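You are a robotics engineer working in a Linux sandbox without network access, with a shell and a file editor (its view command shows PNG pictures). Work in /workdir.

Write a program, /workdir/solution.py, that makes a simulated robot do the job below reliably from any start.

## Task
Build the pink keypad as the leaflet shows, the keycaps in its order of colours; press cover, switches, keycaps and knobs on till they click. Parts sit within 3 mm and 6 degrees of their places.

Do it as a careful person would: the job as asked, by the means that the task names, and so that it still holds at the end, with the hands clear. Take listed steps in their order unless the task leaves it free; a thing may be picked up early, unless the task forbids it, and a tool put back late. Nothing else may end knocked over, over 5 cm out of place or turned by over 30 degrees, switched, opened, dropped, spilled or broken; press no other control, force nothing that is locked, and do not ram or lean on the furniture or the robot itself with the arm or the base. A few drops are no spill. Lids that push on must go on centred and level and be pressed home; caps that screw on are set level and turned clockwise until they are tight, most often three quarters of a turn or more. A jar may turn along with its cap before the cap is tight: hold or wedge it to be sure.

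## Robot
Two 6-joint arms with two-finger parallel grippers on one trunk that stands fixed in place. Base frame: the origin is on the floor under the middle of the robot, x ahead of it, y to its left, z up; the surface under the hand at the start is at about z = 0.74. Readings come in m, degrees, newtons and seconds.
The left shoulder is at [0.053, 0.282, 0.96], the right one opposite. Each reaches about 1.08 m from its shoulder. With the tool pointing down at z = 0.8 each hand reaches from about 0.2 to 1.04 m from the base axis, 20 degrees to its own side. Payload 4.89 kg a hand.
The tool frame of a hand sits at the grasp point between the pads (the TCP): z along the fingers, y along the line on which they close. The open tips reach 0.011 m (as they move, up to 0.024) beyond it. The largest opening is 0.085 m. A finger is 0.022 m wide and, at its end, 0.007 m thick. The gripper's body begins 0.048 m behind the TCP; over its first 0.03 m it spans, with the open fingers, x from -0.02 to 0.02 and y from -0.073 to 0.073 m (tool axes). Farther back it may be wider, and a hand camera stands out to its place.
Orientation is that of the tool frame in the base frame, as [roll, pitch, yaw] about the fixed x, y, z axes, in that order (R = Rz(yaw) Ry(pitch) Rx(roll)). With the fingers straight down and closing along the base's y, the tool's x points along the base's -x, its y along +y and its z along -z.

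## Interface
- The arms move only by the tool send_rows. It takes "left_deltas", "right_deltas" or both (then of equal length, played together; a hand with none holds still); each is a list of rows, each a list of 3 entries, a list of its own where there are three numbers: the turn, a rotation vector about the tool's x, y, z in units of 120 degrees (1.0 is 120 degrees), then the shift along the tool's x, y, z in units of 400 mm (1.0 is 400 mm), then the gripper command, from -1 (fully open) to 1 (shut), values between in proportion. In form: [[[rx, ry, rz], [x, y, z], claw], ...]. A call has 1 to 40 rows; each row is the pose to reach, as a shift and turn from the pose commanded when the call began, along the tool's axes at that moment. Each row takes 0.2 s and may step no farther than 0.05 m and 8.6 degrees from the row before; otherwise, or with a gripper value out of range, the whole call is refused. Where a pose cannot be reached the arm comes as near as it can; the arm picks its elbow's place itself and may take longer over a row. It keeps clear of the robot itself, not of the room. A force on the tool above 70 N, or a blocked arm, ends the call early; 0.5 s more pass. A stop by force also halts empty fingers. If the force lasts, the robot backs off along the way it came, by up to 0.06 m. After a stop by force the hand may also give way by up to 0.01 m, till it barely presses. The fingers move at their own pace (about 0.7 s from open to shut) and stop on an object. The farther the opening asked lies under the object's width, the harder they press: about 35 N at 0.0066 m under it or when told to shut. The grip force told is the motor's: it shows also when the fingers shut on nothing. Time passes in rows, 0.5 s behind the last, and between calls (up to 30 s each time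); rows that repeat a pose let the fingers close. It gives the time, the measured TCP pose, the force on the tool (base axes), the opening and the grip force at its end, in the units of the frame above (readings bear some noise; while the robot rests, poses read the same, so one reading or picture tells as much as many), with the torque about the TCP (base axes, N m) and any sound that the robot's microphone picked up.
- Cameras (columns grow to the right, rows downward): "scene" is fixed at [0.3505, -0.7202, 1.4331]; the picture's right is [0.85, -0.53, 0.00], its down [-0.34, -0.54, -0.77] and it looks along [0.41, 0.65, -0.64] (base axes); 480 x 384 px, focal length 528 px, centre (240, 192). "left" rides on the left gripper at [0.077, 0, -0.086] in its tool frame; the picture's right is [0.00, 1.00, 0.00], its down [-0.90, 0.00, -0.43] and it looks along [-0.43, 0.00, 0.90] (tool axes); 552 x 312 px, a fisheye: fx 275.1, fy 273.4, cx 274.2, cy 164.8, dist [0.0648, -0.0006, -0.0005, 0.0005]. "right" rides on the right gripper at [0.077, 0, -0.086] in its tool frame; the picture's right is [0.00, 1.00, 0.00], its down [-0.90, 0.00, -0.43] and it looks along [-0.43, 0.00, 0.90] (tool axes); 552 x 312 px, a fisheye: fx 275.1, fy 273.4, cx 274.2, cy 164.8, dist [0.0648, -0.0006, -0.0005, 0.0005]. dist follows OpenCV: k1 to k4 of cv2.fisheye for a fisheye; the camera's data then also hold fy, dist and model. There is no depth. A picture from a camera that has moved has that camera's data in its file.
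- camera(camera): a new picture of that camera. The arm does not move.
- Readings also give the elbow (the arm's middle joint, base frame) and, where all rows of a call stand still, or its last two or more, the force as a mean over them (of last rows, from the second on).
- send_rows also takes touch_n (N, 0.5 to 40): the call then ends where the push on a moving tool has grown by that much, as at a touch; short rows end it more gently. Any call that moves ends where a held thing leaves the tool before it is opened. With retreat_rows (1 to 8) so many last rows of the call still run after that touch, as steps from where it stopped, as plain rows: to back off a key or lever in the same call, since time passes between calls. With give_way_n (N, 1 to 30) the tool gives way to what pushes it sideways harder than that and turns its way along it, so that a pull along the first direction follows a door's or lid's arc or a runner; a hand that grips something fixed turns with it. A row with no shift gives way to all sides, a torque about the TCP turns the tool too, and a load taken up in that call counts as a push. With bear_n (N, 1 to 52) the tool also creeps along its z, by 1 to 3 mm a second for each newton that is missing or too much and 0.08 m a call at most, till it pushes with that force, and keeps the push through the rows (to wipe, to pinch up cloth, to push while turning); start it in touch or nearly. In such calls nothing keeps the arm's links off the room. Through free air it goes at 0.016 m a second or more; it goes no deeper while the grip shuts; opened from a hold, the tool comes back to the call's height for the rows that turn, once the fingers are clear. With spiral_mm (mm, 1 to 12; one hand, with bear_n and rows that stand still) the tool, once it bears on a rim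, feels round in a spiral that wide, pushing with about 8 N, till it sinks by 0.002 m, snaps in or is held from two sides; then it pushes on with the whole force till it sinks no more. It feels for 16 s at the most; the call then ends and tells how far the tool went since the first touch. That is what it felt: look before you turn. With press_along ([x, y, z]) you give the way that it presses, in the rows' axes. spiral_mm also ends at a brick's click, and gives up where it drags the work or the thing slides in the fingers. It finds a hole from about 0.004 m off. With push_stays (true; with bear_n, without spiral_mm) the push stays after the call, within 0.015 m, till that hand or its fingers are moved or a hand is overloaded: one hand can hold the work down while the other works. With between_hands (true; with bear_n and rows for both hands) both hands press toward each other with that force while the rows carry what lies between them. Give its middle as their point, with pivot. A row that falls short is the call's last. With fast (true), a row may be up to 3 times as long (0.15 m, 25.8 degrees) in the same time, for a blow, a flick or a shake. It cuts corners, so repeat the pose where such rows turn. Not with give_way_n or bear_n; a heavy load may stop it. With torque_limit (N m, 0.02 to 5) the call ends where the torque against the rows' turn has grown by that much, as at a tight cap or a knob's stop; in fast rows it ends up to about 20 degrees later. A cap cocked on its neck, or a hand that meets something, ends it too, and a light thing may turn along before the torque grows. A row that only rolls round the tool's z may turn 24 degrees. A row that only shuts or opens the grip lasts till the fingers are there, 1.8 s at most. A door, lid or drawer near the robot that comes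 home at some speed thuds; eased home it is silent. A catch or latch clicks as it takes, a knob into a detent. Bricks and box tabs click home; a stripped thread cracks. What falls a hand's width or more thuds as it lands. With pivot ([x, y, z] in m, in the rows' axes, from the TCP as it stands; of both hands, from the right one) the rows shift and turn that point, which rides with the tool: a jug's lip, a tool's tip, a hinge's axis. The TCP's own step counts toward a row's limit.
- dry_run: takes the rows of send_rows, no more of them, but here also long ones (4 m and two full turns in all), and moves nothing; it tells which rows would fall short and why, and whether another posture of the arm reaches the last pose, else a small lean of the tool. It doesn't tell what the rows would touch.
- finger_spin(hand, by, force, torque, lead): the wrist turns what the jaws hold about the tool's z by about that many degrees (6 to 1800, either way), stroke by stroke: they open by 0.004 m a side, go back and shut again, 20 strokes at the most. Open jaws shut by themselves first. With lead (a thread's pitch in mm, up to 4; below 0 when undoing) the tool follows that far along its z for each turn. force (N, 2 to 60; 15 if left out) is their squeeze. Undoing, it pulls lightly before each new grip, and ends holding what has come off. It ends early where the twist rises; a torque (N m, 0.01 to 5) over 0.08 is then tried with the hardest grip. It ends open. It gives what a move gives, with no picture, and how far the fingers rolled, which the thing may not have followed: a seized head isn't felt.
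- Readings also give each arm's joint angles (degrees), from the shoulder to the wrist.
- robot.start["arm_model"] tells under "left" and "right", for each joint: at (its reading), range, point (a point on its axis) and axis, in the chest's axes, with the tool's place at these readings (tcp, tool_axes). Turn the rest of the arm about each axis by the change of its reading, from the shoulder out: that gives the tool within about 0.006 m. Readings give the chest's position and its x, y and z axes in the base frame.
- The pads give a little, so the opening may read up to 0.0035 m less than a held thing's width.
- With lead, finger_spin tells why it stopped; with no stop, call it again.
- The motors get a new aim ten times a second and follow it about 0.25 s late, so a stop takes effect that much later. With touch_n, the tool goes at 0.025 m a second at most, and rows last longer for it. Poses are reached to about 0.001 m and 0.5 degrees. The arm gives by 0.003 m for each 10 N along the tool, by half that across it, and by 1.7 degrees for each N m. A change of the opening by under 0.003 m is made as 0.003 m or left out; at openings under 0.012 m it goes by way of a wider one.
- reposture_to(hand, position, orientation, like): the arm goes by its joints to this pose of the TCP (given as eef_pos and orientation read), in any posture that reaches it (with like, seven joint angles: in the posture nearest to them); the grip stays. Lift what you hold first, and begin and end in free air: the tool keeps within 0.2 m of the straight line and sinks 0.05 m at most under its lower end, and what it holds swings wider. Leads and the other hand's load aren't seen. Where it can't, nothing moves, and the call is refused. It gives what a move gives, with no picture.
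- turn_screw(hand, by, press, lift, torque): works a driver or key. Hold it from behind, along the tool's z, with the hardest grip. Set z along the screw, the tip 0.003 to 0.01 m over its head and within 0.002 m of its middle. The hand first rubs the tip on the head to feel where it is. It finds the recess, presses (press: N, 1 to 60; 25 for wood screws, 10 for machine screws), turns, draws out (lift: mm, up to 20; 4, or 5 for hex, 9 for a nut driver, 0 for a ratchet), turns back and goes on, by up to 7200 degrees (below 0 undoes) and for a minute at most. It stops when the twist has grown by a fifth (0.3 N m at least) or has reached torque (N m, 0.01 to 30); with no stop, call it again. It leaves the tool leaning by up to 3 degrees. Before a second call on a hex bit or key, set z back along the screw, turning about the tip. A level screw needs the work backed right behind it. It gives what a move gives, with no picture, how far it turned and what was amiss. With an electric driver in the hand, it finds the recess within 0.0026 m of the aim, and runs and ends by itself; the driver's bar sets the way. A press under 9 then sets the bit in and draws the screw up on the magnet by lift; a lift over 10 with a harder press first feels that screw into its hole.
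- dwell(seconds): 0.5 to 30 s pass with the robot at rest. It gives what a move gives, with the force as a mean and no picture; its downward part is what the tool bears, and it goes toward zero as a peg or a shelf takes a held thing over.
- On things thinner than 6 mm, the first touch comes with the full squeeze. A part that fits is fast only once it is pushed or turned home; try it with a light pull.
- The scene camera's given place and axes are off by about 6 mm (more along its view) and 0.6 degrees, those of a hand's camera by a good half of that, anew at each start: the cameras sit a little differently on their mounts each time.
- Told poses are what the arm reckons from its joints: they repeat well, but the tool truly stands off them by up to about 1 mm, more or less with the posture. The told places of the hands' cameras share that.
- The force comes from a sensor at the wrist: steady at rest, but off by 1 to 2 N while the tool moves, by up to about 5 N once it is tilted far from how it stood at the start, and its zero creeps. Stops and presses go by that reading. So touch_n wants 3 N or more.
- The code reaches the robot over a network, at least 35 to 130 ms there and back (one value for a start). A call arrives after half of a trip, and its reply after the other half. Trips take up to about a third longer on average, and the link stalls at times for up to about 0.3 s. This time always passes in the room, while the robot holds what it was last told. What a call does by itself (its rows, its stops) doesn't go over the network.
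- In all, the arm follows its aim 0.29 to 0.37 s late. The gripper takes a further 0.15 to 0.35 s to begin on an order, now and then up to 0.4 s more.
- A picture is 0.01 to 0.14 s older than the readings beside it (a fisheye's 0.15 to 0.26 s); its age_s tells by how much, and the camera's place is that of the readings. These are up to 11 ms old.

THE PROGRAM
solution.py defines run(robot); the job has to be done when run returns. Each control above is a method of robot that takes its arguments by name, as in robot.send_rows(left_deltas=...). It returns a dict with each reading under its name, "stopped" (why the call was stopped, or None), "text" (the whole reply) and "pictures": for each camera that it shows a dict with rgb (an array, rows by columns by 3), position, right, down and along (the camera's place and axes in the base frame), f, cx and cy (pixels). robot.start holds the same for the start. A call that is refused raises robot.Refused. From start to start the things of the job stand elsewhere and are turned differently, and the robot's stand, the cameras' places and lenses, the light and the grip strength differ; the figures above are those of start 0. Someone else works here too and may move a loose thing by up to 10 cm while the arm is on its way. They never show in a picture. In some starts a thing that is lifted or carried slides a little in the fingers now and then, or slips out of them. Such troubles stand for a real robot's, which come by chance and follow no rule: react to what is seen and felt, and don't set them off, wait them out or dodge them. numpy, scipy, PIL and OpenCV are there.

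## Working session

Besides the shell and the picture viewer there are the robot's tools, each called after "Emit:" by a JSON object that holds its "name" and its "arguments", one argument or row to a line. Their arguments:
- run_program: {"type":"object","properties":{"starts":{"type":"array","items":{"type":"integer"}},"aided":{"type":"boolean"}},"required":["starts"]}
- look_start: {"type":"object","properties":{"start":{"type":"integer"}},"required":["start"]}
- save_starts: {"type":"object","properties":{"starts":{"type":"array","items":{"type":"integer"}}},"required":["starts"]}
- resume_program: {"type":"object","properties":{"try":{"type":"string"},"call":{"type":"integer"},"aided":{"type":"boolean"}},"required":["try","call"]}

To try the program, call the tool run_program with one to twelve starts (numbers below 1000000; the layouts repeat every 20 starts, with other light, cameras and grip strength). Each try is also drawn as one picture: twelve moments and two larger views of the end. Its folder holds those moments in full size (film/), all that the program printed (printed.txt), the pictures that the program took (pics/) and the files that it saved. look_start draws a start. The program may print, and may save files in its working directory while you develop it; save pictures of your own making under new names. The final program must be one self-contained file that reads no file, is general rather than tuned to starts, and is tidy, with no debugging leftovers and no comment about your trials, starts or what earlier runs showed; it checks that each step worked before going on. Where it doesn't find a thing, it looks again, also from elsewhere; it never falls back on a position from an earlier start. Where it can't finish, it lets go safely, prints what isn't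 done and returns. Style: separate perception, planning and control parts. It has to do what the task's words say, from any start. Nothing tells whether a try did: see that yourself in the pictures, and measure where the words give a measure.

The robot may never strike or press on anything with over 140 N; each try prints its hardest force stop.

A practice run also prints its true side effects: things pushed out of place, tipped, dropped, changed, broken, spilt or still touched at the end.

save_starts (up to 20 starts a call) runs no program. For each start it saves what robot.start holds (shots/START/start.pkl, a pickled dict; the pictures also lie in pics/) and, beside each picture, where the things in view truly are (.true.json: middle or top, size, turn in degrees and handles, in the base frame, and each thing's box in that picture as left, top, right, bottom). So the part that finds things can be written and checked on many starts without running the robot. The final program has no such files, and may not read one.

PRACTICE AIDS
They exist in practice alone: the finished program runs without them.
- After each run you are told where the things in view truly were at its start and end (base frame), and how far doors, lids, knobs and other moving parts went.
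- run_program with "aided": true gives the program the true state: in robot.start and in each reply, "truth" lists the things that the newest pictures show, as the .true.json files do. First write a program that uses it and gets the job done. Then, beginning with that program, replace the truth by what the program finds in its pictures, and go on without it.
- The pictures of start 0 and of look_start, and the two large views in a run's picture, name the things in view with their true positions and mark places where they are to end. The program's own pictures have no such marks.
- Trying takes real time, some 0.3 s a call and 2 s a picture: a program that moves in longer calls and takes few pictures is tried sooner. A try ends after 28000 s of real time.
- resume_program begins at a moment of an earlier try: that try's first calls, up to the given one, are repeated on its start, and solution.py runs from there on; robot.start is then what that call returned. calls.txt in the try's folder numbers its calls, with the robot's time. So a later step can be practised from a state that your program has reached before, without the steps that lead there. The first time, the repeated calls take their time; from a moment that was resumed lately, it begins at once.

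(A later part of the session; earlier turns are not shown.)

```bash
cd /workdir; cat src/00_head.py src/10_geometry.py src/20_models.py
```

```text
"""Builds the pink keypad: battery, board, cover, six switches, six keycaps and two knobs.

The right hand's camera surveys the table, reads the order of colours off the leaflet and measures
each part and its seat by fitting edge models. Each part is then picked, checked in the fingers,
lowered till it touches and, where it clicks, pressed till the click is heard.
"""
import itertools
from collections import Counter
from dataclasses import dataclass, field, replace
from functools import cache, cached_property

import cv2
import numpy as np
from numpy.linalg import inv, norm
from scipy.ndimage import minimum_filter1d
from scipy.optimize import least_squares
from scipy.spatial.transform import Rotation


# ---------------------------------------------------------------------------------------------
# Geometry: millimetres and degrees throughout; a pose is a 4 x 4 matrix
# ---------------------------------------------------------------------------------------------

def pose(position=(0, 0, 0), rotation=np.eye(3)):
    matrix = np.eye(4)
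    matrix[:3, :3], matrix[:3, 3] = rotation, position
    return matrix


def shift(x=0.0, y=0.0, z=0.0):
    return pose((x, y, z))


def turn(x=0.0, y=0.0, z=0.0):
    """The pose turned by this rotation vector."""
    return pose(rotation=Rotation.from_rotvec([x, y, z], degrees=True).as_matrix())


def twist(step):
    return shift(*step[:3]) @ turn(*step[3:])


def flat(x, y, z, yaw):
    return shift(x, y, z) @ turn(z=yaw)


def apply(frame, points):
    return np.asarray(points, float) @ frame[:3, :3].T + frame[:3, 3]


def place(frame):
    return frame[:3, 3]


def rotation_vector(frame):
    return Rotation.from_matrix(frame[:3, :3]).as_rotvec(degrees=True)


def yaw_of(frame):
    return np.degrees(np.arctan2(frame[1, 0], frame[0, 0]))


def tilt_of(frame):
    return np.degrees(np.arccos(min(1.0, abs(frame[2, 2]))))


def wrap(angle, period=360.0):
    return (angle + period / 2) % period - period / 2


def apart(a, b):
    """Level distance between two poses."""
    return np.hypot(*(a[:2, 3] - b[:2, 3]))


def box_corners(x, y, z):
    return np.array(list(itertools.product(x, y, z)), float)


# ---------------------------------------------------------------------------------------------
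# The kit: each part's frame lies in the middle of its foot, with x along its length
# ---------------------------------------------------------------------------------------------
# An edge model has a row for each sample: the point, the level direction out of the material,
# and the height of the wall that hangs from the edge (below 0) or stands on it (above 0).
# Samples with the wall OUTLINE count only where they lie on the model's outline.
OUTLINE = 99.0


def oblong(half_x, half_y, z, wall=0.0, corner=1.5, spacing=3.0):
    rows = []
    for sign in (-1, 1):
        for x in np.linspace(-1, 1, max(3, int(2 * half_x / spacing))) * (half_x - corner):
            rows.append((x, sign * half_y, z, 0, sign, 0, wall))
        for y in np.linspace(-1, 1, max(3, int(2 * half_y / spacing))) * (half_y - corner):
            rows.append((sign * half_x, y, z, sign, 0, 0, wall))
    return np.array(rows, float)


def circle(radius, z, wall=0.0, count=32):
    angles = np.arange(count) * 2 * np.pi / count
    return np.array([(radius * c, radius * s, z, c, s, 0, wall)
                     for c, s in zip(np.cos(angles), np.sin(angles))])


def hollow(edges):
    return edges * [1, 1, 1, -1, -1, -1, 1]


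def moved(edges, frame):
    return np.column_stack([apply(frame, edges[:, :3]), edges[:, 3:6] @ frame[:3, :3].T, edges[:, 6]])


KEY_PLACES = (-55, -33, -11, 11, 33, 55)
KNOB_PLACES = (-83, 83)
COLOURS = ('white', 'yellow', 'teal', 'purple', 'red', 'green')
TAB = np.array([(x, y, 7) for x in range(-83, -67, 3) for y in (-28.5, -29.5)])
SOCKET = np.array([(x, y, 3) for x in range(-4, 5, 2) for y in (15, 18)])

CASE_SHELL = np.vstack([oblong(104, 26, 11.8, -9.6, 8, 5), oblong(104, 26, 2.2, 9.6, 8, 5)])
CASE_INSIDE = np.vstack(
    [hollow(oblong(98.8, 21, 13.7, -8.9, 6, 5)), hollow(oblong(98.8, 21, 4.8, 8.9, 6, 5))]
    + [moved(circle(3.45, 16.2, count=12), shift(x, y)) for x in (-66, 66) for y in (-13, 13)])
BATTERY_EDGES = np.vstack([oblong(27.8, 9, 10.5, -10.5, 2, 2), oblong(27.8, 9, 0, 10.5, 2, 2)]
                          + [[(x, y, 10.5, 1, 0, 0, 0)] for x in (-8.65, 8.65) for y in range(-7, 8, 2)])
BOARD_EDGES = np.vstack(
    [oblong(96, 20, 1.5, -1.5, 4, 4), moved(oblong(6, 3.5, 0, -2.2), shift(0, 16.5, 3.7))]
    + [moved(oblong(6, 6, 6.7, -5.2), shift(x)) for x in KNOB_PLACES]
    + [moved(circle(1.87, 1.5, count=8), shift(x, 13)) for x in (-66, 66)])
COVER_RIM = oblong(104, 26, 11, -11, 8, 4)
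KEY_HOLE = hollow(oblong(6.9, 6.9, 11, -1.5, 2, 2.5))
KNOB_HOLE = hollow(oblong(6.7, 6.7, 11, -1.5, 2, 2.5))
COVER_EDGES = np.vstack([COVER_RIM] + [moved(KEY_HOLE, shift(x)) for x in KEY_PLACES]
                        + [moved(KNOB_HOLE, shift(x)) for x in KNOB_PLACES])
STEM = circle(2.65, 15.3, -3.8, 16)
SWITCH_EDGES = np.vstack([oblong(half, half, z, OUTLINE, 1, 1.5) for half, z in ((6.7, 0), (7.8, 4.8), (7.8, 6), (7.2, 11.5))]
                         + [STEM])
SEATED_SWITCH = np.vstack([oblong(7.8, 7.8, 4.8, 6.7), oblong(7.2, 7.2, 11.5, -6.7), STEM])
KEYCAP_EDGES = np.vstack([circle(9, 10, -10, 40), circle(9, 0, 10, 40)])
KNOB_EDGES = circle(9.4, 15, count=40)


# A part's signs tell it in a chart of colour labels. Each names some labels, a patch of the part's
# frame, and the shares of that patch with these labels that speak against it and for it.
UNSEEN, TABLE, WHITE, DARK, RED, PURPLE, BLUE, TEAL, GREEN, YELLOW, OTHER = range(11)
SOLID = tuple(range(WHITE, OTHER + 1))
PALE = (WHITE, RED)
LABEL_OF = dict(zip(COLOURS, (WHITE, YELLOW, TEAL, PURPLE, RED, GREEN)))


def patch(half_x, half_y, at=(0,)):
    return lambda x, y: np.any([(abs(x - middle) < half_x) & (abs(y) < half_y) for middle in at], axis=0)


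def border(half_x, half_y):
    return lambda x, y: patch(half_x + 6, half_y + 6)(x, y) & ~patch(half_x, half_y)(x, y)


def ring(inner, outer):
    return lambda x, y: (inner <= np.hypot(x, y)) & (np.hypot(x, y) < outer)


@dataclass(frozen=True, eq=False)
class Part:
    name: str
    edges: np.ndarray
    signs: tuple
    size: tuple                 # half length, half width, height
    period: float               # it looks the same again after this turn; 0 if it is round
    face: float = 9.0           # height of most of what shows from above

    @property
    def long(self):
        return self.size[0] > 50

    @property
    def corners(self):
        return box_corners((-self.size[0], self.size[0]), (-self.size[1], self.size[1]), (0, self.size[2]))


ALONE = ((TABLE,), ring(14, 19), 0.1, 1)
HOLES = patch(4.5, 4.5, KEY_PLACES + KNOB_PLACES)

CASE = Part('case', np.vstack([CASE_SHELL, CASE_INSIDE]), size=(104, 26, 14), period=180,
            signs=((PALE, patch(102, 24), 0.4, 1), ((RED,), patch(102, 24), 0, 0.5), (PALE, HOLES, 0.4, 0.9),
                   (PALE, border(105, 28), 0.8, 0)))
FILLED_CASE_SIGNS = ((SOLID, patch(102, 24), 0.6, 1), (PALE, border(97, 19), 0.2, 0.7), (SOLID, border(108, 34), 0.8, 0))
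BATTERY = Part('battery', BATTERY_EDGES, size=(27.8, 9, 10.5), period=180,
               signs=(((YELLOW,), patch(7, 7), 0, 0.7), ((WHITE, DARK), patch(8, 8, (-19, 19)), 0.2, 1),
                      ((WHITE, DARK, YELLOW), border(29, 11), 0.8, 0)))
BOARD = Part('board', BOARD_EDGES, size=(96, 20, 20), period=180, face=4,
             signs=(((BLUE,), patch(95, 19), 0.1, 0.8), (SOLID, patch(95, 19), 0.5, 1),
                    ((BLUE,), border(98, 22), 0.5, 0)))
COVER = Part('cover', COVER_EDGES, size=(104, 26, 11), period=180,
             signs=((PALE, patch(102, 24), 0.2, 0.85), ((WHITE,), patch(102, 24), 0, 0.3), (PALE, HOLES, 0.9, 0),
                    (PALE, border(105, 28), 0.8, 0)))
SWITCH = Part('switch', SWITCH_EDGES, size=(7.8, 7.8, 15.3), period=90,
              signs=((SOLID, ring(0, 7.5), 0.4, 1), ((RED,), ring(0, 8), 0, 0.1), ((RED,), ring(0, 8), 0.85, 0.55),
                     ((WHITE, DARK, RED), ring(0, 7.5), 0.4, 0.8), ALONE))
KEYCAPS = {colour: Part(colour + ' keycap', KEYCAP_EDGES, size=(9, 9, 10), period=0,
                        signs=(((LABEL_OF[colour],), ring(0, 8), 0.3, 1), ALONE)) for colour in COLOURS}
KNOB = Part('knob', KNOB_EDGES, size=(10, 10, 15), period=0, face=14,
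            signs=(((WHITE,), ring(0, 8), 0.3, 1), ALONE))
```

```bash
cd /workdir; cat src/60_plan.py src/70_arm.py
```

```text
# ---------------------------------------------------------------------------------------------
# Planning: the steps of the leaflet
# ---------------------------------------------------------------------------------------------

@dataclass(frozen=True, eq=False)
class Step:
    part: Part
    seat: np.ndarray            # its pose in the case's frame
    width: float                # across the grip
    tips: float                 # height of the fingertips over its foot
    entry: float                # how far over its seat it can catch on a rim
    force: float = 0.0          # the push that clicks it home; 0 if it is only laid in
    shows: np.ndarray = None    # its edges that help to measure the keypad afterwards


CLICK_TRAVEL = 1.3


def steps_for(colours):
    return ([Step(BATTERY, shift(z=4.8), 18, 4.5, 4.5),
             Step(BOARD, shift(z=16.2), 12, 2.5, 4.0, shows=BOARD_EDGES),
             Step(COVER, shift(z=11.8), 52, 2.5, 3.0, 26, COVER_RIM)]
            + [Step(SWITCH, shift(x, 0, 18), 14.4, 5.6, 5.0, 13, SEATED_SWITCH) for x in KEY_PLACES]
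            + [Step(KEYCAPS[colour], shift(x, 0, 30), 18, 2.5, 3.5, 15, KEYCAP_EDGES)
               for colour, x in zip(colours, KEY_PLACES)]
            + [Step(KNOB, shift(x, 0, 26.3), 20, 4.5, 10.0, 21, KNOB_EDGES) for x in KNOB_PLACES])


def keypad_after(done):
    """The keypad as a part, as it looks once these steps are done."""
    if len(done) < 2:
        return CASE
    edges = [CASE_SHELL, moved(done[:3][-1].shows, done[:3][-1].seat)]
    if len(done) > 2:
        tops = {x: moved(KEY_HOLE if x in KEY_PLACES else KNOB_HOLE, done[2].seat @ shift(x))
                for x in KEY_PLACES + KNOB_PLACES}
        tops.update({round(step.seat[0, 3]): moved(step.shows, step.seat) for step in done[3:]})
        edges = [edges[1], *tops.values()]
    return replace(CASE, edges=np.vstack(edges), signs=FILLED_CASE_SIGNS, face=20)


# ---------------------------------------------------------------------------------------------
# Planning: poses and ways of the right hand
# ---------------------------------------------------------------------------------------------

DOWN = turn(y=180)
SHOULDER = np.array([60, -420, 960])
WRIST = (0, 0, -242)
REACH = 912
CLEARANCE = 52

HAND = np.vstack([box_corners((-11, 11), (-28, 28), (24,)), box_corners((-20, 20), (-68, 0, 68), (-48,)),
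                  box_corners((50, 105), (-35, 35), (-65, -110)), box_corners((-55, 0, 55), (-55, 0, 55), (-160,))])

SURVEY = ((500, -360, -10), (660, -360, -10), (780, -360, 0), (760, -120, 0), (640, -120, -10),
          (480, -120, -10), (480, 120, -10), (640, 120, -10), (720, 100, 5))
CALIBRATION = ((80, 0, 190), (80, -25, 210), (0, 22, 210), (0, 0, 210), (0, 0, 160), (0, -25, 190),
               (-80, -25, 210), (-80, 0, 190))


def hand_at(x, y, z, yaw=0.0, lean=0.0):
    """The fingers point down, or by lean degrees ahead; at yaw 0 the camera is on the robot's side."""
    return flat(x, y, z, yaw) @ turn(y=-lean) @ DOWN


def heading(tool):
    return yaw_of(tool @ DOWN)


def ahead(tool, forward, left=0.0):
    """The pose shifted on the level, away from its camera's side and across."""
    return shift(*apply(turn(z=heading(tool)), (forward, left, 0))) @ tool


def watching(point, yaw, lean, distance):
    """The pose whose camera has the point in the middle of its picture."""
    tool = hand_at(0, 0, 0, yaw, lean)
    return shift(*(point - apply(tool @ CAMERA_DRAWN, (0, 0, distance)))) @ tool


def wrist_turn(tool):
    """The heading of the arm, and the tool's against it."""
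    x, y, _ = apply(tool, WRIST) - SHOULDER
    pan = np.degrees(np.arctan2(y, x) - np.arcsin(min(1, 133 / np.hypot(x, y))))
    return pan, wrap(heading(tool) - pan)


def strain(tool, terrain, load=None):
    """0 for a pose that the arm reaches and that keeps clear of the leaflets, else how far it is from that."""
    points = HAND if load is None else np.vstack([HAND, load])
    return (max(0, norm(apply(tool, WRIST) - SHOULDER) - REACH) + max(0, abs(wrist_turn(tool)[1]) - 165)
            + terrain.intrusion(apply(tool, points)))


def lifted(tool, table, load=None):
    """The pose raised till the hand and its load pass over all that lies on the table."""
    points = HAND if load is None else np.vstack([HAND, load])
    return shift(z=max(0, table + CLEARANCE - apply(tool, points)[:, 2].min())) @ tool


def line(start, goal, stride=45.0):
    """Poses from start to goal, turning the way round that the wrist allows."""
    yaws = [sum(wrist_turn(tool)) for tool in (start, goal)]
    first, last = (turn(z=-yaw) @ pose(rotation=tool[:3, :3]) for yaw, tool in zip(yaws, (start, goal)))
    swing, way = rotation_vector(inv(first) @ last), place(goal) - place(start)
    count = int(max(norm(way) / stride, (abs(yaws[1] - yaws[0]) + norm(swing)) / 8)) + 1
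    return [shift(*place(start) + way * share) @ turn(z=np.interp(share, (0, 1), yaws)) @ first @ turn(*swing * share)
            for share in np.arange(1, count + 1) / count]


def route(start, goal, terrain, load=None):
    """Poses that lead up from start, round the leaflets and down to goal."""
    ends = [lifted(tool, terrain.table, load) for tool in (start, goal)]
    routes = []
    for back in range(0, 400, 50):
        limit = max(start[0, 3], goal[0, 3]) - back
        corners = [start, ends[0], *(shift(x=min(0, limit - end[0, 3])) @ end for end in ends), ends[1], goal]
        poses = [tool for a, b in zip(corners, corners[1:]) if not np.allclose(a, b, atol=1e-3) for tool in line(a, b)]
        halves = [tool for a, b in zip([start] + poses, poses) for tool in line(a, b, 15)]
        routes.append((round(max((strain(tool, terrain, load) for tool in halves), default=0)), back, poses))
        if routes[-1][0] == 0:
            break
    return min(routes)[2] or [goal]


def lookout(tool, terrain, load=None):
    """Where to look from at what lies under this pose: as nearly from straight above as there is room for."""
    high = lifted(tool, terrain.table, load)
    high = shift(z=max(0, terrain.table + 150 - (high @ CAMERA_DRAWN)[2, 3])) @ high
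    return min((ahead(high, forward) for forward in (45, 30, 15, 0, -15)),
               key=lambda option: round(strain(option, terrain, load)))


def grips(step, where):
    """The ways to take a part: the tool's pose, and the lean that calls for setting it down and taking it anew."""
    part, reach = step.part, fingertip(step.width)
    if part is BOARD:
        return [(where @ hand_at(x, 0, step.tips + reach, yaw), 0) for x in KNOB_PLACES for yaw in (-90, 90)]
    options = []
    for yaw in np.arange(0, 360, part.period or 15):
        options.append((where @ hand_at(0, 0, step.tips + reach, yaw), 0))
        for lean in () if part.long else (12, -12, 24, -24, 34, -34):
            tips = flat(0, 0, 2 + 11 * np.sin(np.radians(abs(lean))), yaw) @ hand_at(0.2 * lean, 0, 0, lean=lean)
            options.append((where @ tips @ shift(z=-reach), lean))
    return options


def best_grip(step, where, views, terrain, near):
    """The grip with room for the fingers and the least strain; of equals, the one turned most like near."""
    half, tip = step.width / 2, fingertip(step.width)
    fingers = box_corners(np.arange(-12, 13, 3), np.outer((-1, 1), half + np.arange(3, 17, 2)).ravel(), (tip - 3,))
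    camera = box_corners((70, 85, 100), (-25, 0, 25), (-70,))

    def cost(option):
        tool, lean = option
        look = lookout(tool, terrain)
        crowded = 0.0 if step.part is BOARD else taken(views, apply(tool, fingers)).mean()
        if lean > 20:
            crowded += 0.2 * taken(views, apply(tool, camera)).mean()
        return (150 * crowded + 3 * max(strain(tool, terrain), strain(look, terrain)) - 0.05 * apart(look, tool)
                + (8 + 0.3 * abs(lean)) * bool(lean) + 0.01 * abs(wrap(heading(tool) - heading(near)))
                - 0.2 * tool[2, 3] * (step.part is BOARD))

    return min(grips(step, where), key=cost)


def in_fingers(step, seen):
    """The part's pose in the tool's frame once the pads have centred it and turned it square."""
    lean = np.degrees(np.arctan2(seen[0, 2], -seen[2, 2]))
    if step.part is BOARD:
        square = DOWN @ turn(z=90 * np.sign(seen[1, 0]))
        return shift(seen[0, 3], KNOB_PLACES[1] * np.sign(seen[1, 3]), seen[2, 3]) @ square
    return shift(seen[0, 3], 0, seen[2, 3]) @ turn(y=-lean) @ DOWN


def best_seating(step, keypad, held, terrain):
    """The part's pose in the case's frame; of two like ones, that which shows the camera more of the keypad."""
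    load = apply(held, step.part.corners)

    def cost(seat):
        tool = keypad @ seat @ inv(held)
        look = lookout(tool, terrain, load)
        return (3 * max(strain(tool, terrain, load), strain(look, terrain, load)) - 0.2 * apart(look, tool)
                + 0.05 * apart(tool @ CAMERA_DRAWN, keypad))

    return min((step.seat @ turn(z=yaw) for yaw in ((0,) if step.part is BOARD else (0, 180))), key=cost)


def free_spot(part, terrain, near):
    """A place with room for the part, close to near but well within reach and away from the leaflets."""
    x, y, _ = np.moveaxis(terrain.points, -1, 0)
    shortfall = ((part.size[0] + 40 - terrain.room).clip(0) + (x + 170 - terrain.foot(y, 100)).clip(0)
                 + (abs(np.hypot(x - SHOULDER[0], y - SHOULDER[1]) - 600) - 170).clip(0))
    cost = 20 * shortfall + np.hypot(x - near[0, 3], y - near[1, 3])
    return terrain.points[np.unravel_index(cost.argmin(), cost.shape)]


# ---------------------------------------------------------------------------------------------
# Control
# ---------------------------------------------------------------------------------------------

GIVE = 0.5                      # mm by which the arm yields for each newton


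class Mishap(Exception):
    """Something went wrong that another try may mend."""


class Stuck(Exception):
    """The job can't go on."""


class Arm:
    """One arm with its gripper and camera. aim follows the pose that the robot was last told."""

    def __init__(self, robot, side):
        self.robot, self.side, self.reply = robot, side, robot.start
        self.aim, self.claw, self.mount = self.tool, -1.0, Mount()
        self.load = None
        self.clicked = False

    @property
    def tool(self):
        rotation = Rotation.from_euler('xyz', self.reply[self.side + '_orientation'], degrees=True)
        return pose(1000 * np.array(self.reply[self.side + '_eef_pos']), rotation.as_matrix())

    @property
    def opening(self):
        return 1000 * self.reply[self.side + '_grip_width']

    def look(self):
        picture = self.robot.camera(camera=self.side)['pictures'][self.side]
        return View(picture, self.tool, self.opening, self.mount, self.load)

    def send(self, poses, **options):
        steps = [inv(self.aim) @ tool for tool in poses]
        rows = [[(rotation_vector(step) / 120).tolist(), (place(step) / 400).tolist(), self.claw] for step in steps]
        self.reply = self.robot.send_rows(**{self.side + '_deltas': rows}, **options)
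        self.clicked |= any(text.startswith('heard') and 'snap' in text for text in self.reply['text'].splitlines())
        self.aim = self.tool if self.reply['stopped'] else poses[-1]
        if self.load is not None and self.opening < 6:
            self.load = None
            raise Mishap('it slipped out of the fingers')

    def follow(self, poses, rest=3):
        """Move through free air, and rest for so many rows at the end."""
        poses = list(poses) + [poses[-1]] * rest
        while poses:
            steps = [inv(self.aim) @ tool for tool in poses[:40]]
            within = [norm(place(step)) < 395 and norm(rotation_vector(step)) < 118 for step in steps]
            count = (within + [False]).index(False)
            self.send(poses[:count])
            poses = poses[count:]
            if self.reply['stopped']:
                raise Mishap('the arm was stopped: ' + self.reply['stopped'])
        error = inv(self.aim) @ self.tool
        if norm(place(error)) > 12:
            raise Mishap('the arm fell short')
        if rest:
            share = 1.0 if norm(place(error)) > 1.5 else 0.5
            self.aim = self.aim @ twist(share * np.r_[place(error), rotation_vector(error)])

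    def move(self, goal, rest=3):
        self.follow(line(self.aim, goal), rest)

    def settle(self, goal):
        """Come down to the goal, again if the arm stops beside it; very short moves are not followed well."""
        for _ in range(4):
            self.follow(line(self.aim, shift(z=6) @ goal) + [shift(z=6) @ goal, goal], 2)
            if apart(self.tool, goal) < 0.3 and abs(wrap(heading(self.tool) - heading(goal))) < 0.15:
                return

    def touch(self, goal, force=4.0, stride=1.5):
        """Move straight towards the goal till the push has grown by force. True if it did."""
        start, way = self.aim, place(goal) - place(self.aim)
        self.send(line(start, goal, max(stride, norm(way) / 39)), touch_n=force)
        if self.reply['stopped']:
            self.aim = shift(*way * ((place(self.tool) - place(start)) @ way) / (way @ way)) @ start
        return bool(self.reply['stopped'])

    def feel(self):
        """Circle on a rim till the load sinks in, then ease off."""
        self.send([self.aim] * 3, bear_n=8, spiral_mm=2.5)
        self.aim = shift(*-GIVE * np.array(self.reply[self.side + '_ft_force'])) @ self.tool
        self.send([self.tool] * 2)

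    def set_opening(self, opening):
        self.claw = float(np.clip(1 - 2 * opening / 85, -1, 1))

    def shut(self):
        self.set_opening(0)
        self.send([self.aim] * 3)

    def release(self, opening):
        self.load = None
        self.set_opening(opening)
        self.send([self.aim] * 2)
```

```bash
cd /workdir; cat src/80_job.py
```

```text
# ---------------------------------------------------------------------------------------------
# The job
# ---------------------------------------------------------------------------------------------

TABLE_HEIGHT = 740.0
TRIES = 6


class Builder:
    def __init__(self, robot):
        self.arm, self.other_arm = Arm(robot, 'right'), Arm(robot, 'left')
        self.table = TABLE_HEIGHT
        self.terrain, self.views, self.places, self.surveys = None, [], {}, 0
        self.keypad = None
        self.steps, self.done = [], []
        self.held = None

    def build(self):
        self.other_arm.move(hand_at(400, 500, 1050), rest=0)
        self.survey()
        self.calibrate()
        self.find_keypad()
        self.steps = steps_for(self.read_leaflet())
        for step in self.steps:
            self.carry_out(step)

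    def carry_out(self, step):
        for _ in range(TRIES):
            try:
                self.fetch(step)
                self.install(step)
                self.done.append(step)
                return
            except Mishap as mishap:
                print(f'{step.part.name}: {mishap}')
                self.recover(step)
        raise Stuck(f'the {step.part.name} would not go in')

    # Looking

    def travel(self, goal, rest=3):
        self.arm.follow(route(self.arm.aim, goal, self.terrain, self.arm.load), rest)

    def look_from(self, tool):
        self.travel(tool)
        return self.arm.look()

    def survey(self):
        """Picture the whole table, each time from somewhat other places."""
        aside = (0, 35, -35)[self.surveys % 3]
        self.surveys += 1
        self.views, self.places = [], {}
        if self.arm.load is None:
            self.arm.set_opening(85)
        for x, y, lean in SURVEY:
            tool = hand_at(x - abs(aside), y + aside, self.table + 245, lean=lean)
            (self.travel if self.terrain else self.arm.move)(tool)
            self.views.append(self.arm.look())
        self.terrain = Terrain(self.views, self.table)

    def calibrate(self):
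        for _ in range(3):
            for _, where in candidates(self.views, COVER, self.table)[:1]:
                poses = [lifted(watching(place(where) + (0, 0, 10), *pose_), self.table) for pose_ in CALIBRATION]
                views = [self.look_from(tool) for tool in poses if strain(tool, self.terrain) == 0]
                if calibrate(views, COVER, where) is not None:
                    self.terrain = Terrain(self.views, self.table)
                    return
            self.survey()
        raise Stuck('the camera could not be checked against the cover')

    def find_keypad(self):
        """Find the case, with whatever is built into it, and tell its ends apart by the black tab."""
        part = keypad_after(self.done)
        for _ in range(3):
            fits = [fit_lying(self.views, part, where, 8) for _, where in candidates(self.views, part, self.table)[:3]]
            if fits:
                guess = max(fits, key=lambda fit: fit.quality).pose
                views = [self.look_from(lifted(guess @ hand_at(x, y, 110, yaw), self.table, self.arm.load))
                         for x, y, yaw in ((20, -15, 0), (-20, 15, 180))]
                fit = fit_edges(views, part.edges, guess, (4, 4, 2, 0, 0, 2), (9, 9, 3, 0.1, 0.1, 9))
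                contrast = mark_contrast(views, fit.pose, TAB)
                if fit.quality > 0.4 and abs(contrast) > 0.2:
                    self.keypad = flat(*place(fit.pose), yaw_of(fit.pose) + 180 * (contrast > 0))
                    self.table = self.terrain.table = fit.pose[2, 3]
                    return
            self.survey()
        raise Stuck('the case was not found')

    def read_leaflet(self):
        views = []
        self.arm.set_opening(85)
        for aside in (-90, -30, -150, 30, -60, -120, 0, 90):
            y = self.keypad[1, 3] + aside
            tool = hand_at(self.terrain.foot(y, 100) - 70, y, self.table + 115, lean=38)
            views.append(self.look_from(tool))
            order = read_order(views)
            if order:
                return order
        raise Stuck('the leaflet could not be read')

    def measure_keypad(self, views):
        """Bring the keypad's pose up to date. False if it isn't about where it was."""
        edges = keypad_after(self.done).edges
        fit = fit_edges(views, edges, self.keypad, (4, 4, 0, 0, 0, 2), (9, 9, 0.3, 0.05, 0.05, 9))
        if fit.quality < 0.4 or len(fit.points) < 20:
            return False
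        self.keypad = flat(*place(fit.pose), yaw_of(fit.pose))
        return True

    # Fetching

    def likely_places(self, part):
        """Yields where the part may lie, and surveys the table anew when these places run out."""
        for again in range(3):
            if again:
                self.survey()
            if part not in self.places:
                weakest = 0.25 if part.long else 0.5 if again else 0.72
                self.places[part] = [where for score, where in candidates(self.views, part, self.table)
                                     if score > weakest and not self.is_keypad(where)]
            while self.places[part]:
                yield self.places[part].pop(0)

    def is_keypad(self, where):
        x, y, _ = place(inv(self.keypad) @ where)
        return abs(x) < 110 and abs(y) < 32

    def fetch(self, step):
        for _ in range(3):
            for where in self.likely_places(step.part):
                found = self.approach(step, where)
                if found:
                    break
            else:
                raise Stuck(f'no {step.part.name} was found')
            where, tool, lean = found
            self.grasp(step, where, tool, 2.0 if lean else 1.0)
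            if not lean:
                return
            self.set_down(step)
        raise Mishap('it could not be gripped upright')

    def approach(self, step, where):
        """Measure the part from above and bring the open fingers over it.
        Returns its pose, the grip and the grip's lean; None if it isn't there."""
        part, arm = step.part, self.arm
        where = first_estimate(self.views, part, where)
        tool, lean = best_grip(step, where, self.views, self.terrain, arm.aim)
        arm.set_opening(step.width + 11)
        for _ in range(5):
            if max(strain(tool, self.terrain), strain(lookout(tool, self.terrain), self.terrain)) > 6:
                return None
            view = self.look_from(lookout(tool, self.terrain))
            where = close_estimate(view, part, where, self.table)
            if where is None:
                return None
            planned, (tool, lean) = tool, best_grip(step, where, [view], self.terrain, tool)
            if apart(planned, tool) > 6 or norm(rotation_vector(inv(planned) @ tool)) > 20:
                continue
            self.travel(lifted(tool, self.table), rest=0)
            arm.move(shift(z=24) @ tool)
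            check = refit([arm.look()], part, where)
            if check.quality > 0.3 and apart(check.pose, where) < 2:
                return where, tool, lean
        return None

    def grasp(self, step, where, tool, leeway):
        arm = self.arm
        if arm.touch(tool, 5, stride=4) and norm(place(arm.tool) - place(tool)) > 2:
            raise Mishap('the fingers met something')
        arm.shut()
        if abs(arm.opening - step.width) > leeway:
            arm.release(step.width + 11)
            raise Mishap('the fingers did not close on it')
        self.held = in_fingers(step, inv(arm.tool) @ where)
        arm.load = apply(self.held, step.part.corners)
        for places in self.places.values():
            places[:] = [other for other in places if apart(other, where) > 12]
        arm.move(lifted(arm.aim, self.table, arm.load))
        self.check_hold(step, arm.look())

    def check_hold(self, step, view):
        fit = fit_held(view, step.part, self.held)
        if step.part.long and fit.quality > 0.5:
            self.held = fit.pose
            self.arm.load = apply(self.held, step.part.corners)

    def set_down(self, step):
        """Lay the held part on a free spot, to be taken anew from there."""
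        arm = self.arm
        where = None
        for _ in range(4):
            seen, where = where, flat(*free_spot(step.part, self.terrain, arm.aim if where is None else where),
                                      yaw_of(arm.aim @ self.held))
            tool = where @ inv(self.held)
            if seen is not None and apart(seen, where) < 20:
                break
            self.terrain.note(self.look_from(lookout(tool, self.terrain, arm.load)))
        self.travel(shift(z=15) @ tool, rest=0)
        arm.touch(shift(z=-4) @ tool)
        arm.release(step.width + 11)
        arm.move(lifted(arm.aim, self.table), rest=0)
        self.places.setdefault(step.part, []).insert(0, where)

    def recover(self, step):
        self.arm.move(lifted(self.arm.aim, self.table, self.arm.load), rest=0)
        if self.arm.load is not None:
            self.set_down(step)

    # Installing

    def install(self, step):
        arm = self.arm
        seat = self.line_up(step)
        arm.clicked = False
        goal = self.keypad @ seat @ inv(self.held)
        arm.touch(shift(z=-4) @ goal)
        if not arm.clicked and self.height_over(goal) > (CLICK_TRAVEL if step.force else 0) + 1.2:
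            arm.feel()
        if step.force and self.height_over(goal) < CLICK_TRAVEL + 1.2:
            arm.touch(shift(z=-4 - step.force / 2) @ arm.aim, step.force)
        if not arm.clicked and (step.force or self.height_over(goal) > 1.5):
            raise Mishap('it did not go in')
        arm.release(step.width + 7)
        arm.move(lifted(arm.aim, self.table), rest=0)

    def height_over(self, goal):
        return self.arm.tool[2, 3] - goal[2, 3]

    def line_up(self, step):
        """Measure the keypad and bring the held part just over its seat, which is returned."""
        arm = self.arm
        for _ in range(3):
            seat = best_seating(step, self.keypad, self.held, self.terrain)
            above = lifted(self.keypad @ seat @ inv(self.held), self.table, arm.load)
            poses = ([ahead(above, 0, left) for left in (62, -62)] if step.part is COVER
                     else [lookout(above, self.terrain, arm.load)])
            views = [self.look_from(tool) for tool in poses]
            if self.measure_keypad(views):
                self.check_hold(step, views[-1])
                hover = shift(z=step.entry + 7)
                self.travel(lifted(self.keypad @ seat @ inv(self.held), self.table, arm.load), rest=0)
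                arm.move(hover @ self.keypad @ seat @ inv(self.held))
                view = arm.look()
                self.check_hold(step, view)
                if self.measure_keypad(views + [view]):
                    arm.settle(hover @ self.keypad @ seat @ inv(self.held))
                    return seat
            self.survey()
            self.find_keypad()
        raise Mishap('the keypad would not stay in place')

    def finish(self):
        if self.arm.load is not None:
            self.set_down(self.steps[len(self.done)])
        self.arm.move(shift(z=max(0, self.table + 220 - self.arm.aim[2, 3])) @ self.arm.aim)


def run(robot):
    builder = Builder(robot)
    try:
        builder.build()
    except (Stuck, Mishap) as trouble:
        left = [step.part.name for step in builder.steps[len(builder.done):]] or ['everything']
        print(f'Stopped because {trouble}. Not done: {", ".join(left)}.')
    builder.finish()
```

Emit:
{"name": "resume_program", "arguments": {
  "try": "016_start20",
  "call": 272,
  "aided": true
}}

```text
start 20: the program ran to its end; ended at 537 s after 61 calls; force stops 0; side effects: kp key0 is still touched; picture: runs/018_start20/film.png
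truly, at the start (base frame, m): keypad case middle [0.704, -0.101, 0.75], turned -88.0 degrees; keypad battery middle [0.728, -0.279, 0.745], turned -3.0 degrees; keypad board middle [0.531, 0.033, 0.75], turned -145.0 degrees; keypad cover middle [0.62, -0.1, 0.746], turned -90.0 degrees; key switch middle [0.655, 0.107, 0.748], turned 141.0 degrees; white keycap middle [0.505, -0.113, 0.745], turned 86.0 degrees; key switch middle [0.706, 0.045, 0.748], turned 89.0 degrees; yellow keycap middle [0.547, -0.111, 0.745], turned 161.0 degrees; key switch middle [0.672, 0.063, 0.748], turned -24.0 degrees; teal keycap middle [0.931, -0.373, 0.745], turned -1.0 degrees; key switch middle [0.829, 0.213, 0.748], turned -95.0 degrees; purple keycap middle [0.682, -0.336, 0.745], turned 155.0 degrees; key switch middle [0.768, -0.027, 0.748], turned -71.0 degrees; red keycap middle [0.555, -0.066, 0.745], turned 157.0 degrees; key switch middle [0.752, 0.071, 0.748], turned -104.0 degrees; green keycap middle [0.779, -0.212, 0.745], turned 73.0 degrees
truly, at the end (base frame, m): keypad case middle [0.703, -0.102, 0.75], turned -88.0 degrees; keypad board middle [0.705, -0.103, 0.766], turned -88.0 degrees; keypad cover middle [0.705, -0.102, 0.758], turned 92.0 degrees; key switch middle [0.704, -0.047, 0.766], turned 2.0 degrees; white keycap middle [0.704, -0.069, 0.785], turned 177.0 degrees; key switch middle [0.706, -0.113, 0.766], turned -88.0 degrees; yellow keycap middle [0.547, -0.111, 0.745], turned 161.0 degrees; key switch middle [0.705, -0.091, 0.766], turned 2.0 degrees; teal keycap middle [0.931, -0.373, 0.745], turned -1.0 degrees; key switch middle [0.706, -0.135, 0.766], turned -88.0 degrees; purple keycap middle [0.682, -0.336, 0.745], turned 155.0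 degrees; key switch middle [0.704, -0.069, 0.766], turned -88.0 degrees; red keycap middle [0.555, -0.066, 0.745], turned 157.0 degrees; key switch middle [0.707, -0.157, 0.766], turned -88.0 degrees; green keycap middle [0.779, -0.212, 0.745], turned 73.0 degrees; silver knob middle [0.547, -0.226, 0.748], turned -34.0 degrees
[703.7 -47.4 807.4] 91.7
0 0 [703.7 -47.5 797. ] False [([0.704, -0.047, 0.775], -92.0)]
0 6 [703.5 -47.6 797.1] False [([0.704, -0.047, 0.775], -87.0)]
0 -6 [703.7 -47.6 796.9] False [([0.703, -0.047, 0.775], -98.0)]
0 14 [703.6 -47.7 796.9] False [([0.703, -0.047, 0.775], -79.0)]
0 -14 [704.3 -47.3 799.5] False [([0.704, -0.047, 0.778], -107.0)]
0 24 [703.6 -47.6 797.1] False [([0.703, -0.047, 0.775], -69.0)]
0 -24 [703.9 -47.7 797.3] False [([0.704, -0.047, 0.775], -116.0)]
0 -90 [703.4 -47.8 797. ] False [([0.704, -0.048, 0.775], 177.0)]
0 -180 [703.8 -47.1 797. ] False [([0.704, -0.047, 0.775], 88.0)]
1 0 [704.6 -69.5 797. ] False [([0.704, -0.069, 0.775], -93.0)]
2 0 [705.1 -91.6 797. ] False [([0.705, -0.091, 0.775], -93.0)]
1 -90 [704.3 -69.4 797.1] False [([0.704, -0.069, 0.775], 177.0)]
END done 0 real 94
```

```bash
cd /workdir; cat src/30_view.py src/40_fit.py
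```

```text
# ---------------------------------------------------------------------------------------------
# Perception: pictures
# ---------------------------------------------------------------------------------------------

CAMERA_DRAWN = shift(76.8, 0, -85.8) @ turn(y=-25.46) @ turn(z=90)

HUES = ((-25, RED), (35, PURPLE), (85, BLUE), (150, TEAL), (200, GREEN), (257, YELLOW), (297, OTHER))
GREY_FROM_TABLE = np.array([0.22, 0.12])


def fingertip(opening):
    """How far the fingertips reach beyond the TCP at this opening."""
    return np.sqrt(57 ** 2 - (opening / 2 - 6) ** 2) - 32.8


def finger_blocks(opening):
    """Corners of the blocks that make up the fingers, in the tool frame."""
    inner, tip = opening / 2, fingertip(opening) - 2.4
    blocks = [box_corners((-11, 11), (inner, inner + 7), (tip - 40, tip)),
              box_corners((-7, 7), (inner + 6, inner + 13), (tip - 45, tip - 8)),
              np.vstack([box_corners((-18, 18), (inner, inner + 17), (tip - 38,)),
                         box_corners((-15, 15), (inner + 37,), (tip - 50,)),
                         box_corners((-18, 18), (inner, inner + 45), (tip - 75,))])]
    return blocks + [block * [1, -1, 1] for block in blocks]


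@dataclass
class Mount:
    """Where a hand's camera sits on its tool, and how many pixels off that may be."""
    camera: np.ndarray = field(default_factory=CAMERA_DRAWN.copy)
    doubt: int = 16


class View:
    """A fisheye picture with the tool's pose, the opening and the corners of what the hand holds."""

    def __init__(self, picture, tool, opening, mount, load=None):
        self.rgb, self.tool, self.opening, self.mount, self.load = picture['rgb'], tool, opening, mount, load
        self.focal = np.array([picture['f'], picture['fy']])
        self.middle = np.array([picture['cx'], picture['cy']])
        self.lens = np.r_[np.asarray(picture['dist'])[::-1], 1]

    @property
    def camera(self):
        return self.tool @ self.mount.camera

    def project(self, points, camera=None):
        local = apply(inv(self.camera if camera is None else camera), points)
        radius = norm(local[..., :2], axis=-1) + 1e-9
        angle = np.arctan2(radius, local[..., 2])
        stretch = angle * np.polyval(self.lens, angle ** 2) / radius
        return self.middle + self.focal * local[..., :2] * stretch[..., None]

    def mask(self, blocks):
        """The pixels that these convex blocks cover."""
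        mask = np.zeros(self.rgb.shape[:2], np.uint8)
        for block in blocks:
            cv2.fillConvexPoly(mask, cv2.convexHull(self.project(block).round().astype(np.int32)), 1)
        return mask

    def clear(self, with_load=True):
        """The pixels that neither the fingers nor, if so asked, their load hide."""
        blocks = finger_blocks(self.opening) + ([self.load] if with_load and self.load is not None else [])
        hidden = self.mask([apply(self.tool, block) for block in blocks])
        return 1 - cv2.dilate(hidden, np.ones((2 * self.mount.doubt + 1,) * 2, np.uint8))

    @staticmethod
    def sample(image, pixels, method=cv2.INTER_NEAREST, border=cv2.BORDER_CONSTANT):
        grid = pixels.astype(np.float32).reshape(len(pixels), -1, 2)
        values = cv2.remap(image, grid, None, method, borderMode=border)
        return values.reshape(pixels.shape[:-1] + image.shape[2:])

    @cached_property
    def smooth(self):
        return cv2.GaussianBlur(self.rgb.astype(np.float32), (0, 0), 0.6)

    @cached_property
    def tones(self):
        """Red and blue against green, counted from grey, and the brightness against the table's."""
        level = np.log(cv2.GaussianBlur(self.smooth, (0, 0), 0.6) + 8)
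        tones = level - level[..., 1:2] * np.float32([1, 0, 1])
        tones = tones[..., [0, 2, 1]]
        some = tones[:200:4, ::4].reshape(-1, 3)
        greenish = some[(some[:, 0] + some[:, 1] < -0.25) & (some[:, 0] < -0.08)]
        table = np.median(greenish if len(greenish) else some, axis=0)
        return (tones - table - np.r_[GREY_FROM_TABLE, 0]).astype(np.float32)

    @cached_property
    def labels(self):
        red, blue, light = np.moveaxis(self.tones, -1, 0)
        hue = (np.degrees(np.arctan2(blue, red)) - HUES[0][0]) % 360 + HUES[0][0]
        labels = np.array([label for _, label in HUES], np.uint8)[np.digitize(hue, [h for h, _ in HUES]) - 1]
        grey = np.hypot(red, blue) < 0.14
        labels[grey] = np.where(light[grey] > -0.12, WHITE, DARK)
        labels[np.hypot(red + GREY_FROM_TABLE[0], blue + GREY_FROM_TABLE[1]) < 0.115] = TABLE
        return labels

    def chart(self, points, slant=58):
        """The labels at these points; unseen where hidden or more than slant degrees from below the camera."""
        labels = self.sample(self.labels * self.clear(), self.project(points))
        sight = points - place(self.camera)
        return labels * (-sight[..., 2] > norm(sight, axis=-1) * np.cos(np.radians(slant)))


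def grid(xs, ys, z):
    """Level points, indexed by x and then by y."""
    return np.stack(np.meshgrid(xs, ys, [z], indexing='ij'), -1)[:, :, 0].astype(float)


# ---------------------------------------------------------------------------------------------
# Perception: fitting edge models
# ---------------------------------------------------------------------------------------------

PROFILE_STEP = 0.25


@dataclass
class Fit:
    pose: np.ndarray
    quality: float = 0.0
    points: np.ndarray = field(default_factory=lambda: np.zeros((0, 3)))


def visible_edges(view, edges, frame, clear):
    """The samples that show as a clean edge: their points, pixels and normals in the picture."""
    points, outward = apply(frame, edges[:, :3]), edges[:, 3:6] @ frame[:3, :3].T
    wall, up = edges[:, 6], frame[:3, 2]
    pixels = view.project(points)
    along = view.project(points + 0.1 * np.cross(up, outward)) - pixels
    normals = along[:, ::-1] * [1, -1] / (norm(along, axis=1, keepdims=True) + 1e-9)
    band = abs(((view.project(points + wall[:, None] * up) - pixels) * normals).sum(1))
    facing = ((place(view.camera) - points) * outward).sum(1) > 0
    clean = facing & (band > 2.5) | (wall <= 0) & (~facing | (band < 1.0))
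    outline = wall == OUTLINE
    if outline.any():
        hull = cv2.convexHull(pixels[outline].astype(np.float32))
        clean[outline] = [cv2.pointPolygonTest(hull, tuple(pixel), True) < 0.1 for pixel in pixels[outline]]
    inside = ((pixels > 3) & (pixels < np.array(clear.shape[::-1]) - 4)).all(1)
    use = clean & inside & (view.sample(clear, pixels) > 0)
    return edges[use, :3], pixels[use], normals[use]


def edge_profiles(view, pixels, normals, reach):
    """The contrast across each sample, from -reach to reach pixels along its normal."""
    offsets = np.arange(-reach - 0.5, reach + 0.51, PROFILE_STEP)
    lines = pixels[:, None] + offsets[:, None] * normals[:, None]
    aside = normals[:, None, ::-1] * [1, -1]
    colour = sum(view.sample(view.smooth, lines + k * aside, cv2.INTER_CUBIC, cv2.BORDER_REPLICATE)
                 for k in (-1, 0, 1)) / 3
    return norm(colour[:, 4:] - colour[:, :-4], axis=2), colour[:, 2:-2].mean(2)


def measure_edges(views, clears, edges, frame, reach):
    """For all views together: the points, their contrast and brightness profiles, and how far
    each point shifts along its normal for each of the pose's six steps."""
    found = []
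    for view, clear in zip(views, clears):
        points, pixels, normals = visible_edges(view, edges, frame, clear)
        if len(points):
            slopes = [((view.project(apply(frame @ twist(step), points)) - pixels) * normals).sum(1) / 0.1
                      for step in 0.1 * np.eye(6)]
            found.append((points, *edge_profiles(view, pixels, normals, reach), np.transpose(slopes)))
    return [np.concatenate(column) for column in zip(*found)]


def best_step(contrast, brightness, slopes, spread):
    """The step within the spread that lays the most samples on edges, by a narrowing random search."""
    relative = contrast / (brightness + 40)
    evidence = (relative / (relative + 0.08)).astype(np.float32)
    first = np.arange(len(evidence)) * evidence.shape[1]
    random = np.random.default_rng(0)
    steps = random.uniform(-1, 1, (3000, 6)) * spread
    for blur, scatter in ((6, 0.25), (4, 0.12), (3, 0.06), (2, 0.03), (1, 0.0)):
        table = cv2.GaussianBlur(evidence, (0, 1), blur, sigmaY=0.1).ravel()
        index = steps @ slopes.T / PROFILE_STEP + evidence.shape[1] / 2
        scores = table[first + index.clip(0, evidence.shape[1] - 1).astype(int)].sum(1)
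        best = steps[np.argsort(-scores)[:40]]
        children = best.repeat(25, 0) + random.normal(size=(1000, 6)) * spread * scatter
        steps = np.vstack([best, children.clip(-spread, spread)])
    return steps[0]


def fit_edges(views, edges, guess, spread, doubt, hiding=(), held=False):
    """Fit a model to the views. Its pose is sought within spread of the guess and then polished,
    with doubt as the guess's standard error; both are three shifts and three turns in the part's
    frame. Blocks in hiding stand in front of the model."""
    spread, doubt = np.array(spread, float), np.array(doubt, float)
    clears = [view.clear(not held) * (1 - view.mask(hiding)) for view in views]
    step = np.zeros(6)
    for share in (1.0, 0.3):
        probe = measure_edges(views, clears, edges, guess @ twist(step), 1)
        if not probe:
            return Fit(guess)
        reach = int(min(50, (abs(probe[3]) @ spread).max() * share + 3))
        step += best_step(*measure_edges(views, clears, edges, guess @ twist(step), reach)[1:], spread * share)
    for reach in (2.0, 1.5, 1.5):
        found = measure_edges(views, clears, edges, guess @ twist(step), reach)
        if not found or len(found[0]) < 12:
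            return Fit(guess)
        points, contrast, brightness, slopes = found
        rows, peak = np.arange(len(points)), contrast[:, 1:-1].argmax(1) + 1
        before, top, after = (contrast[rows, peak + k] for k in (-1, 0, 1))
        offsets = (peak + (0.5 * (before - after) / (before - 2 * top + after - 1e-6)).clip(-1, 1)) * PROFILE_STEP - reach
        strong = (top >= np.maximum(before, after)) & (top > 0.035 * (brightness[rows, peak] + 40))
        change = np.zeros(6)
        for _ in range(5):
            weights = strong / (0.35 ** 2 + (offsets - slopes @ change) ** 2)
            change = np.linalg.solve(slopes.T * weights @ slopes + np.diag(doubt ** -2.0),
                                     slopes.T * weights @ offsets - step / doubt ** 2)
        step += change
    matched = strong & (abs(offsets - slopes @ change) < 0.8)
    return Fit(guess @ twist(step), matched.mean(), points[matched])
```

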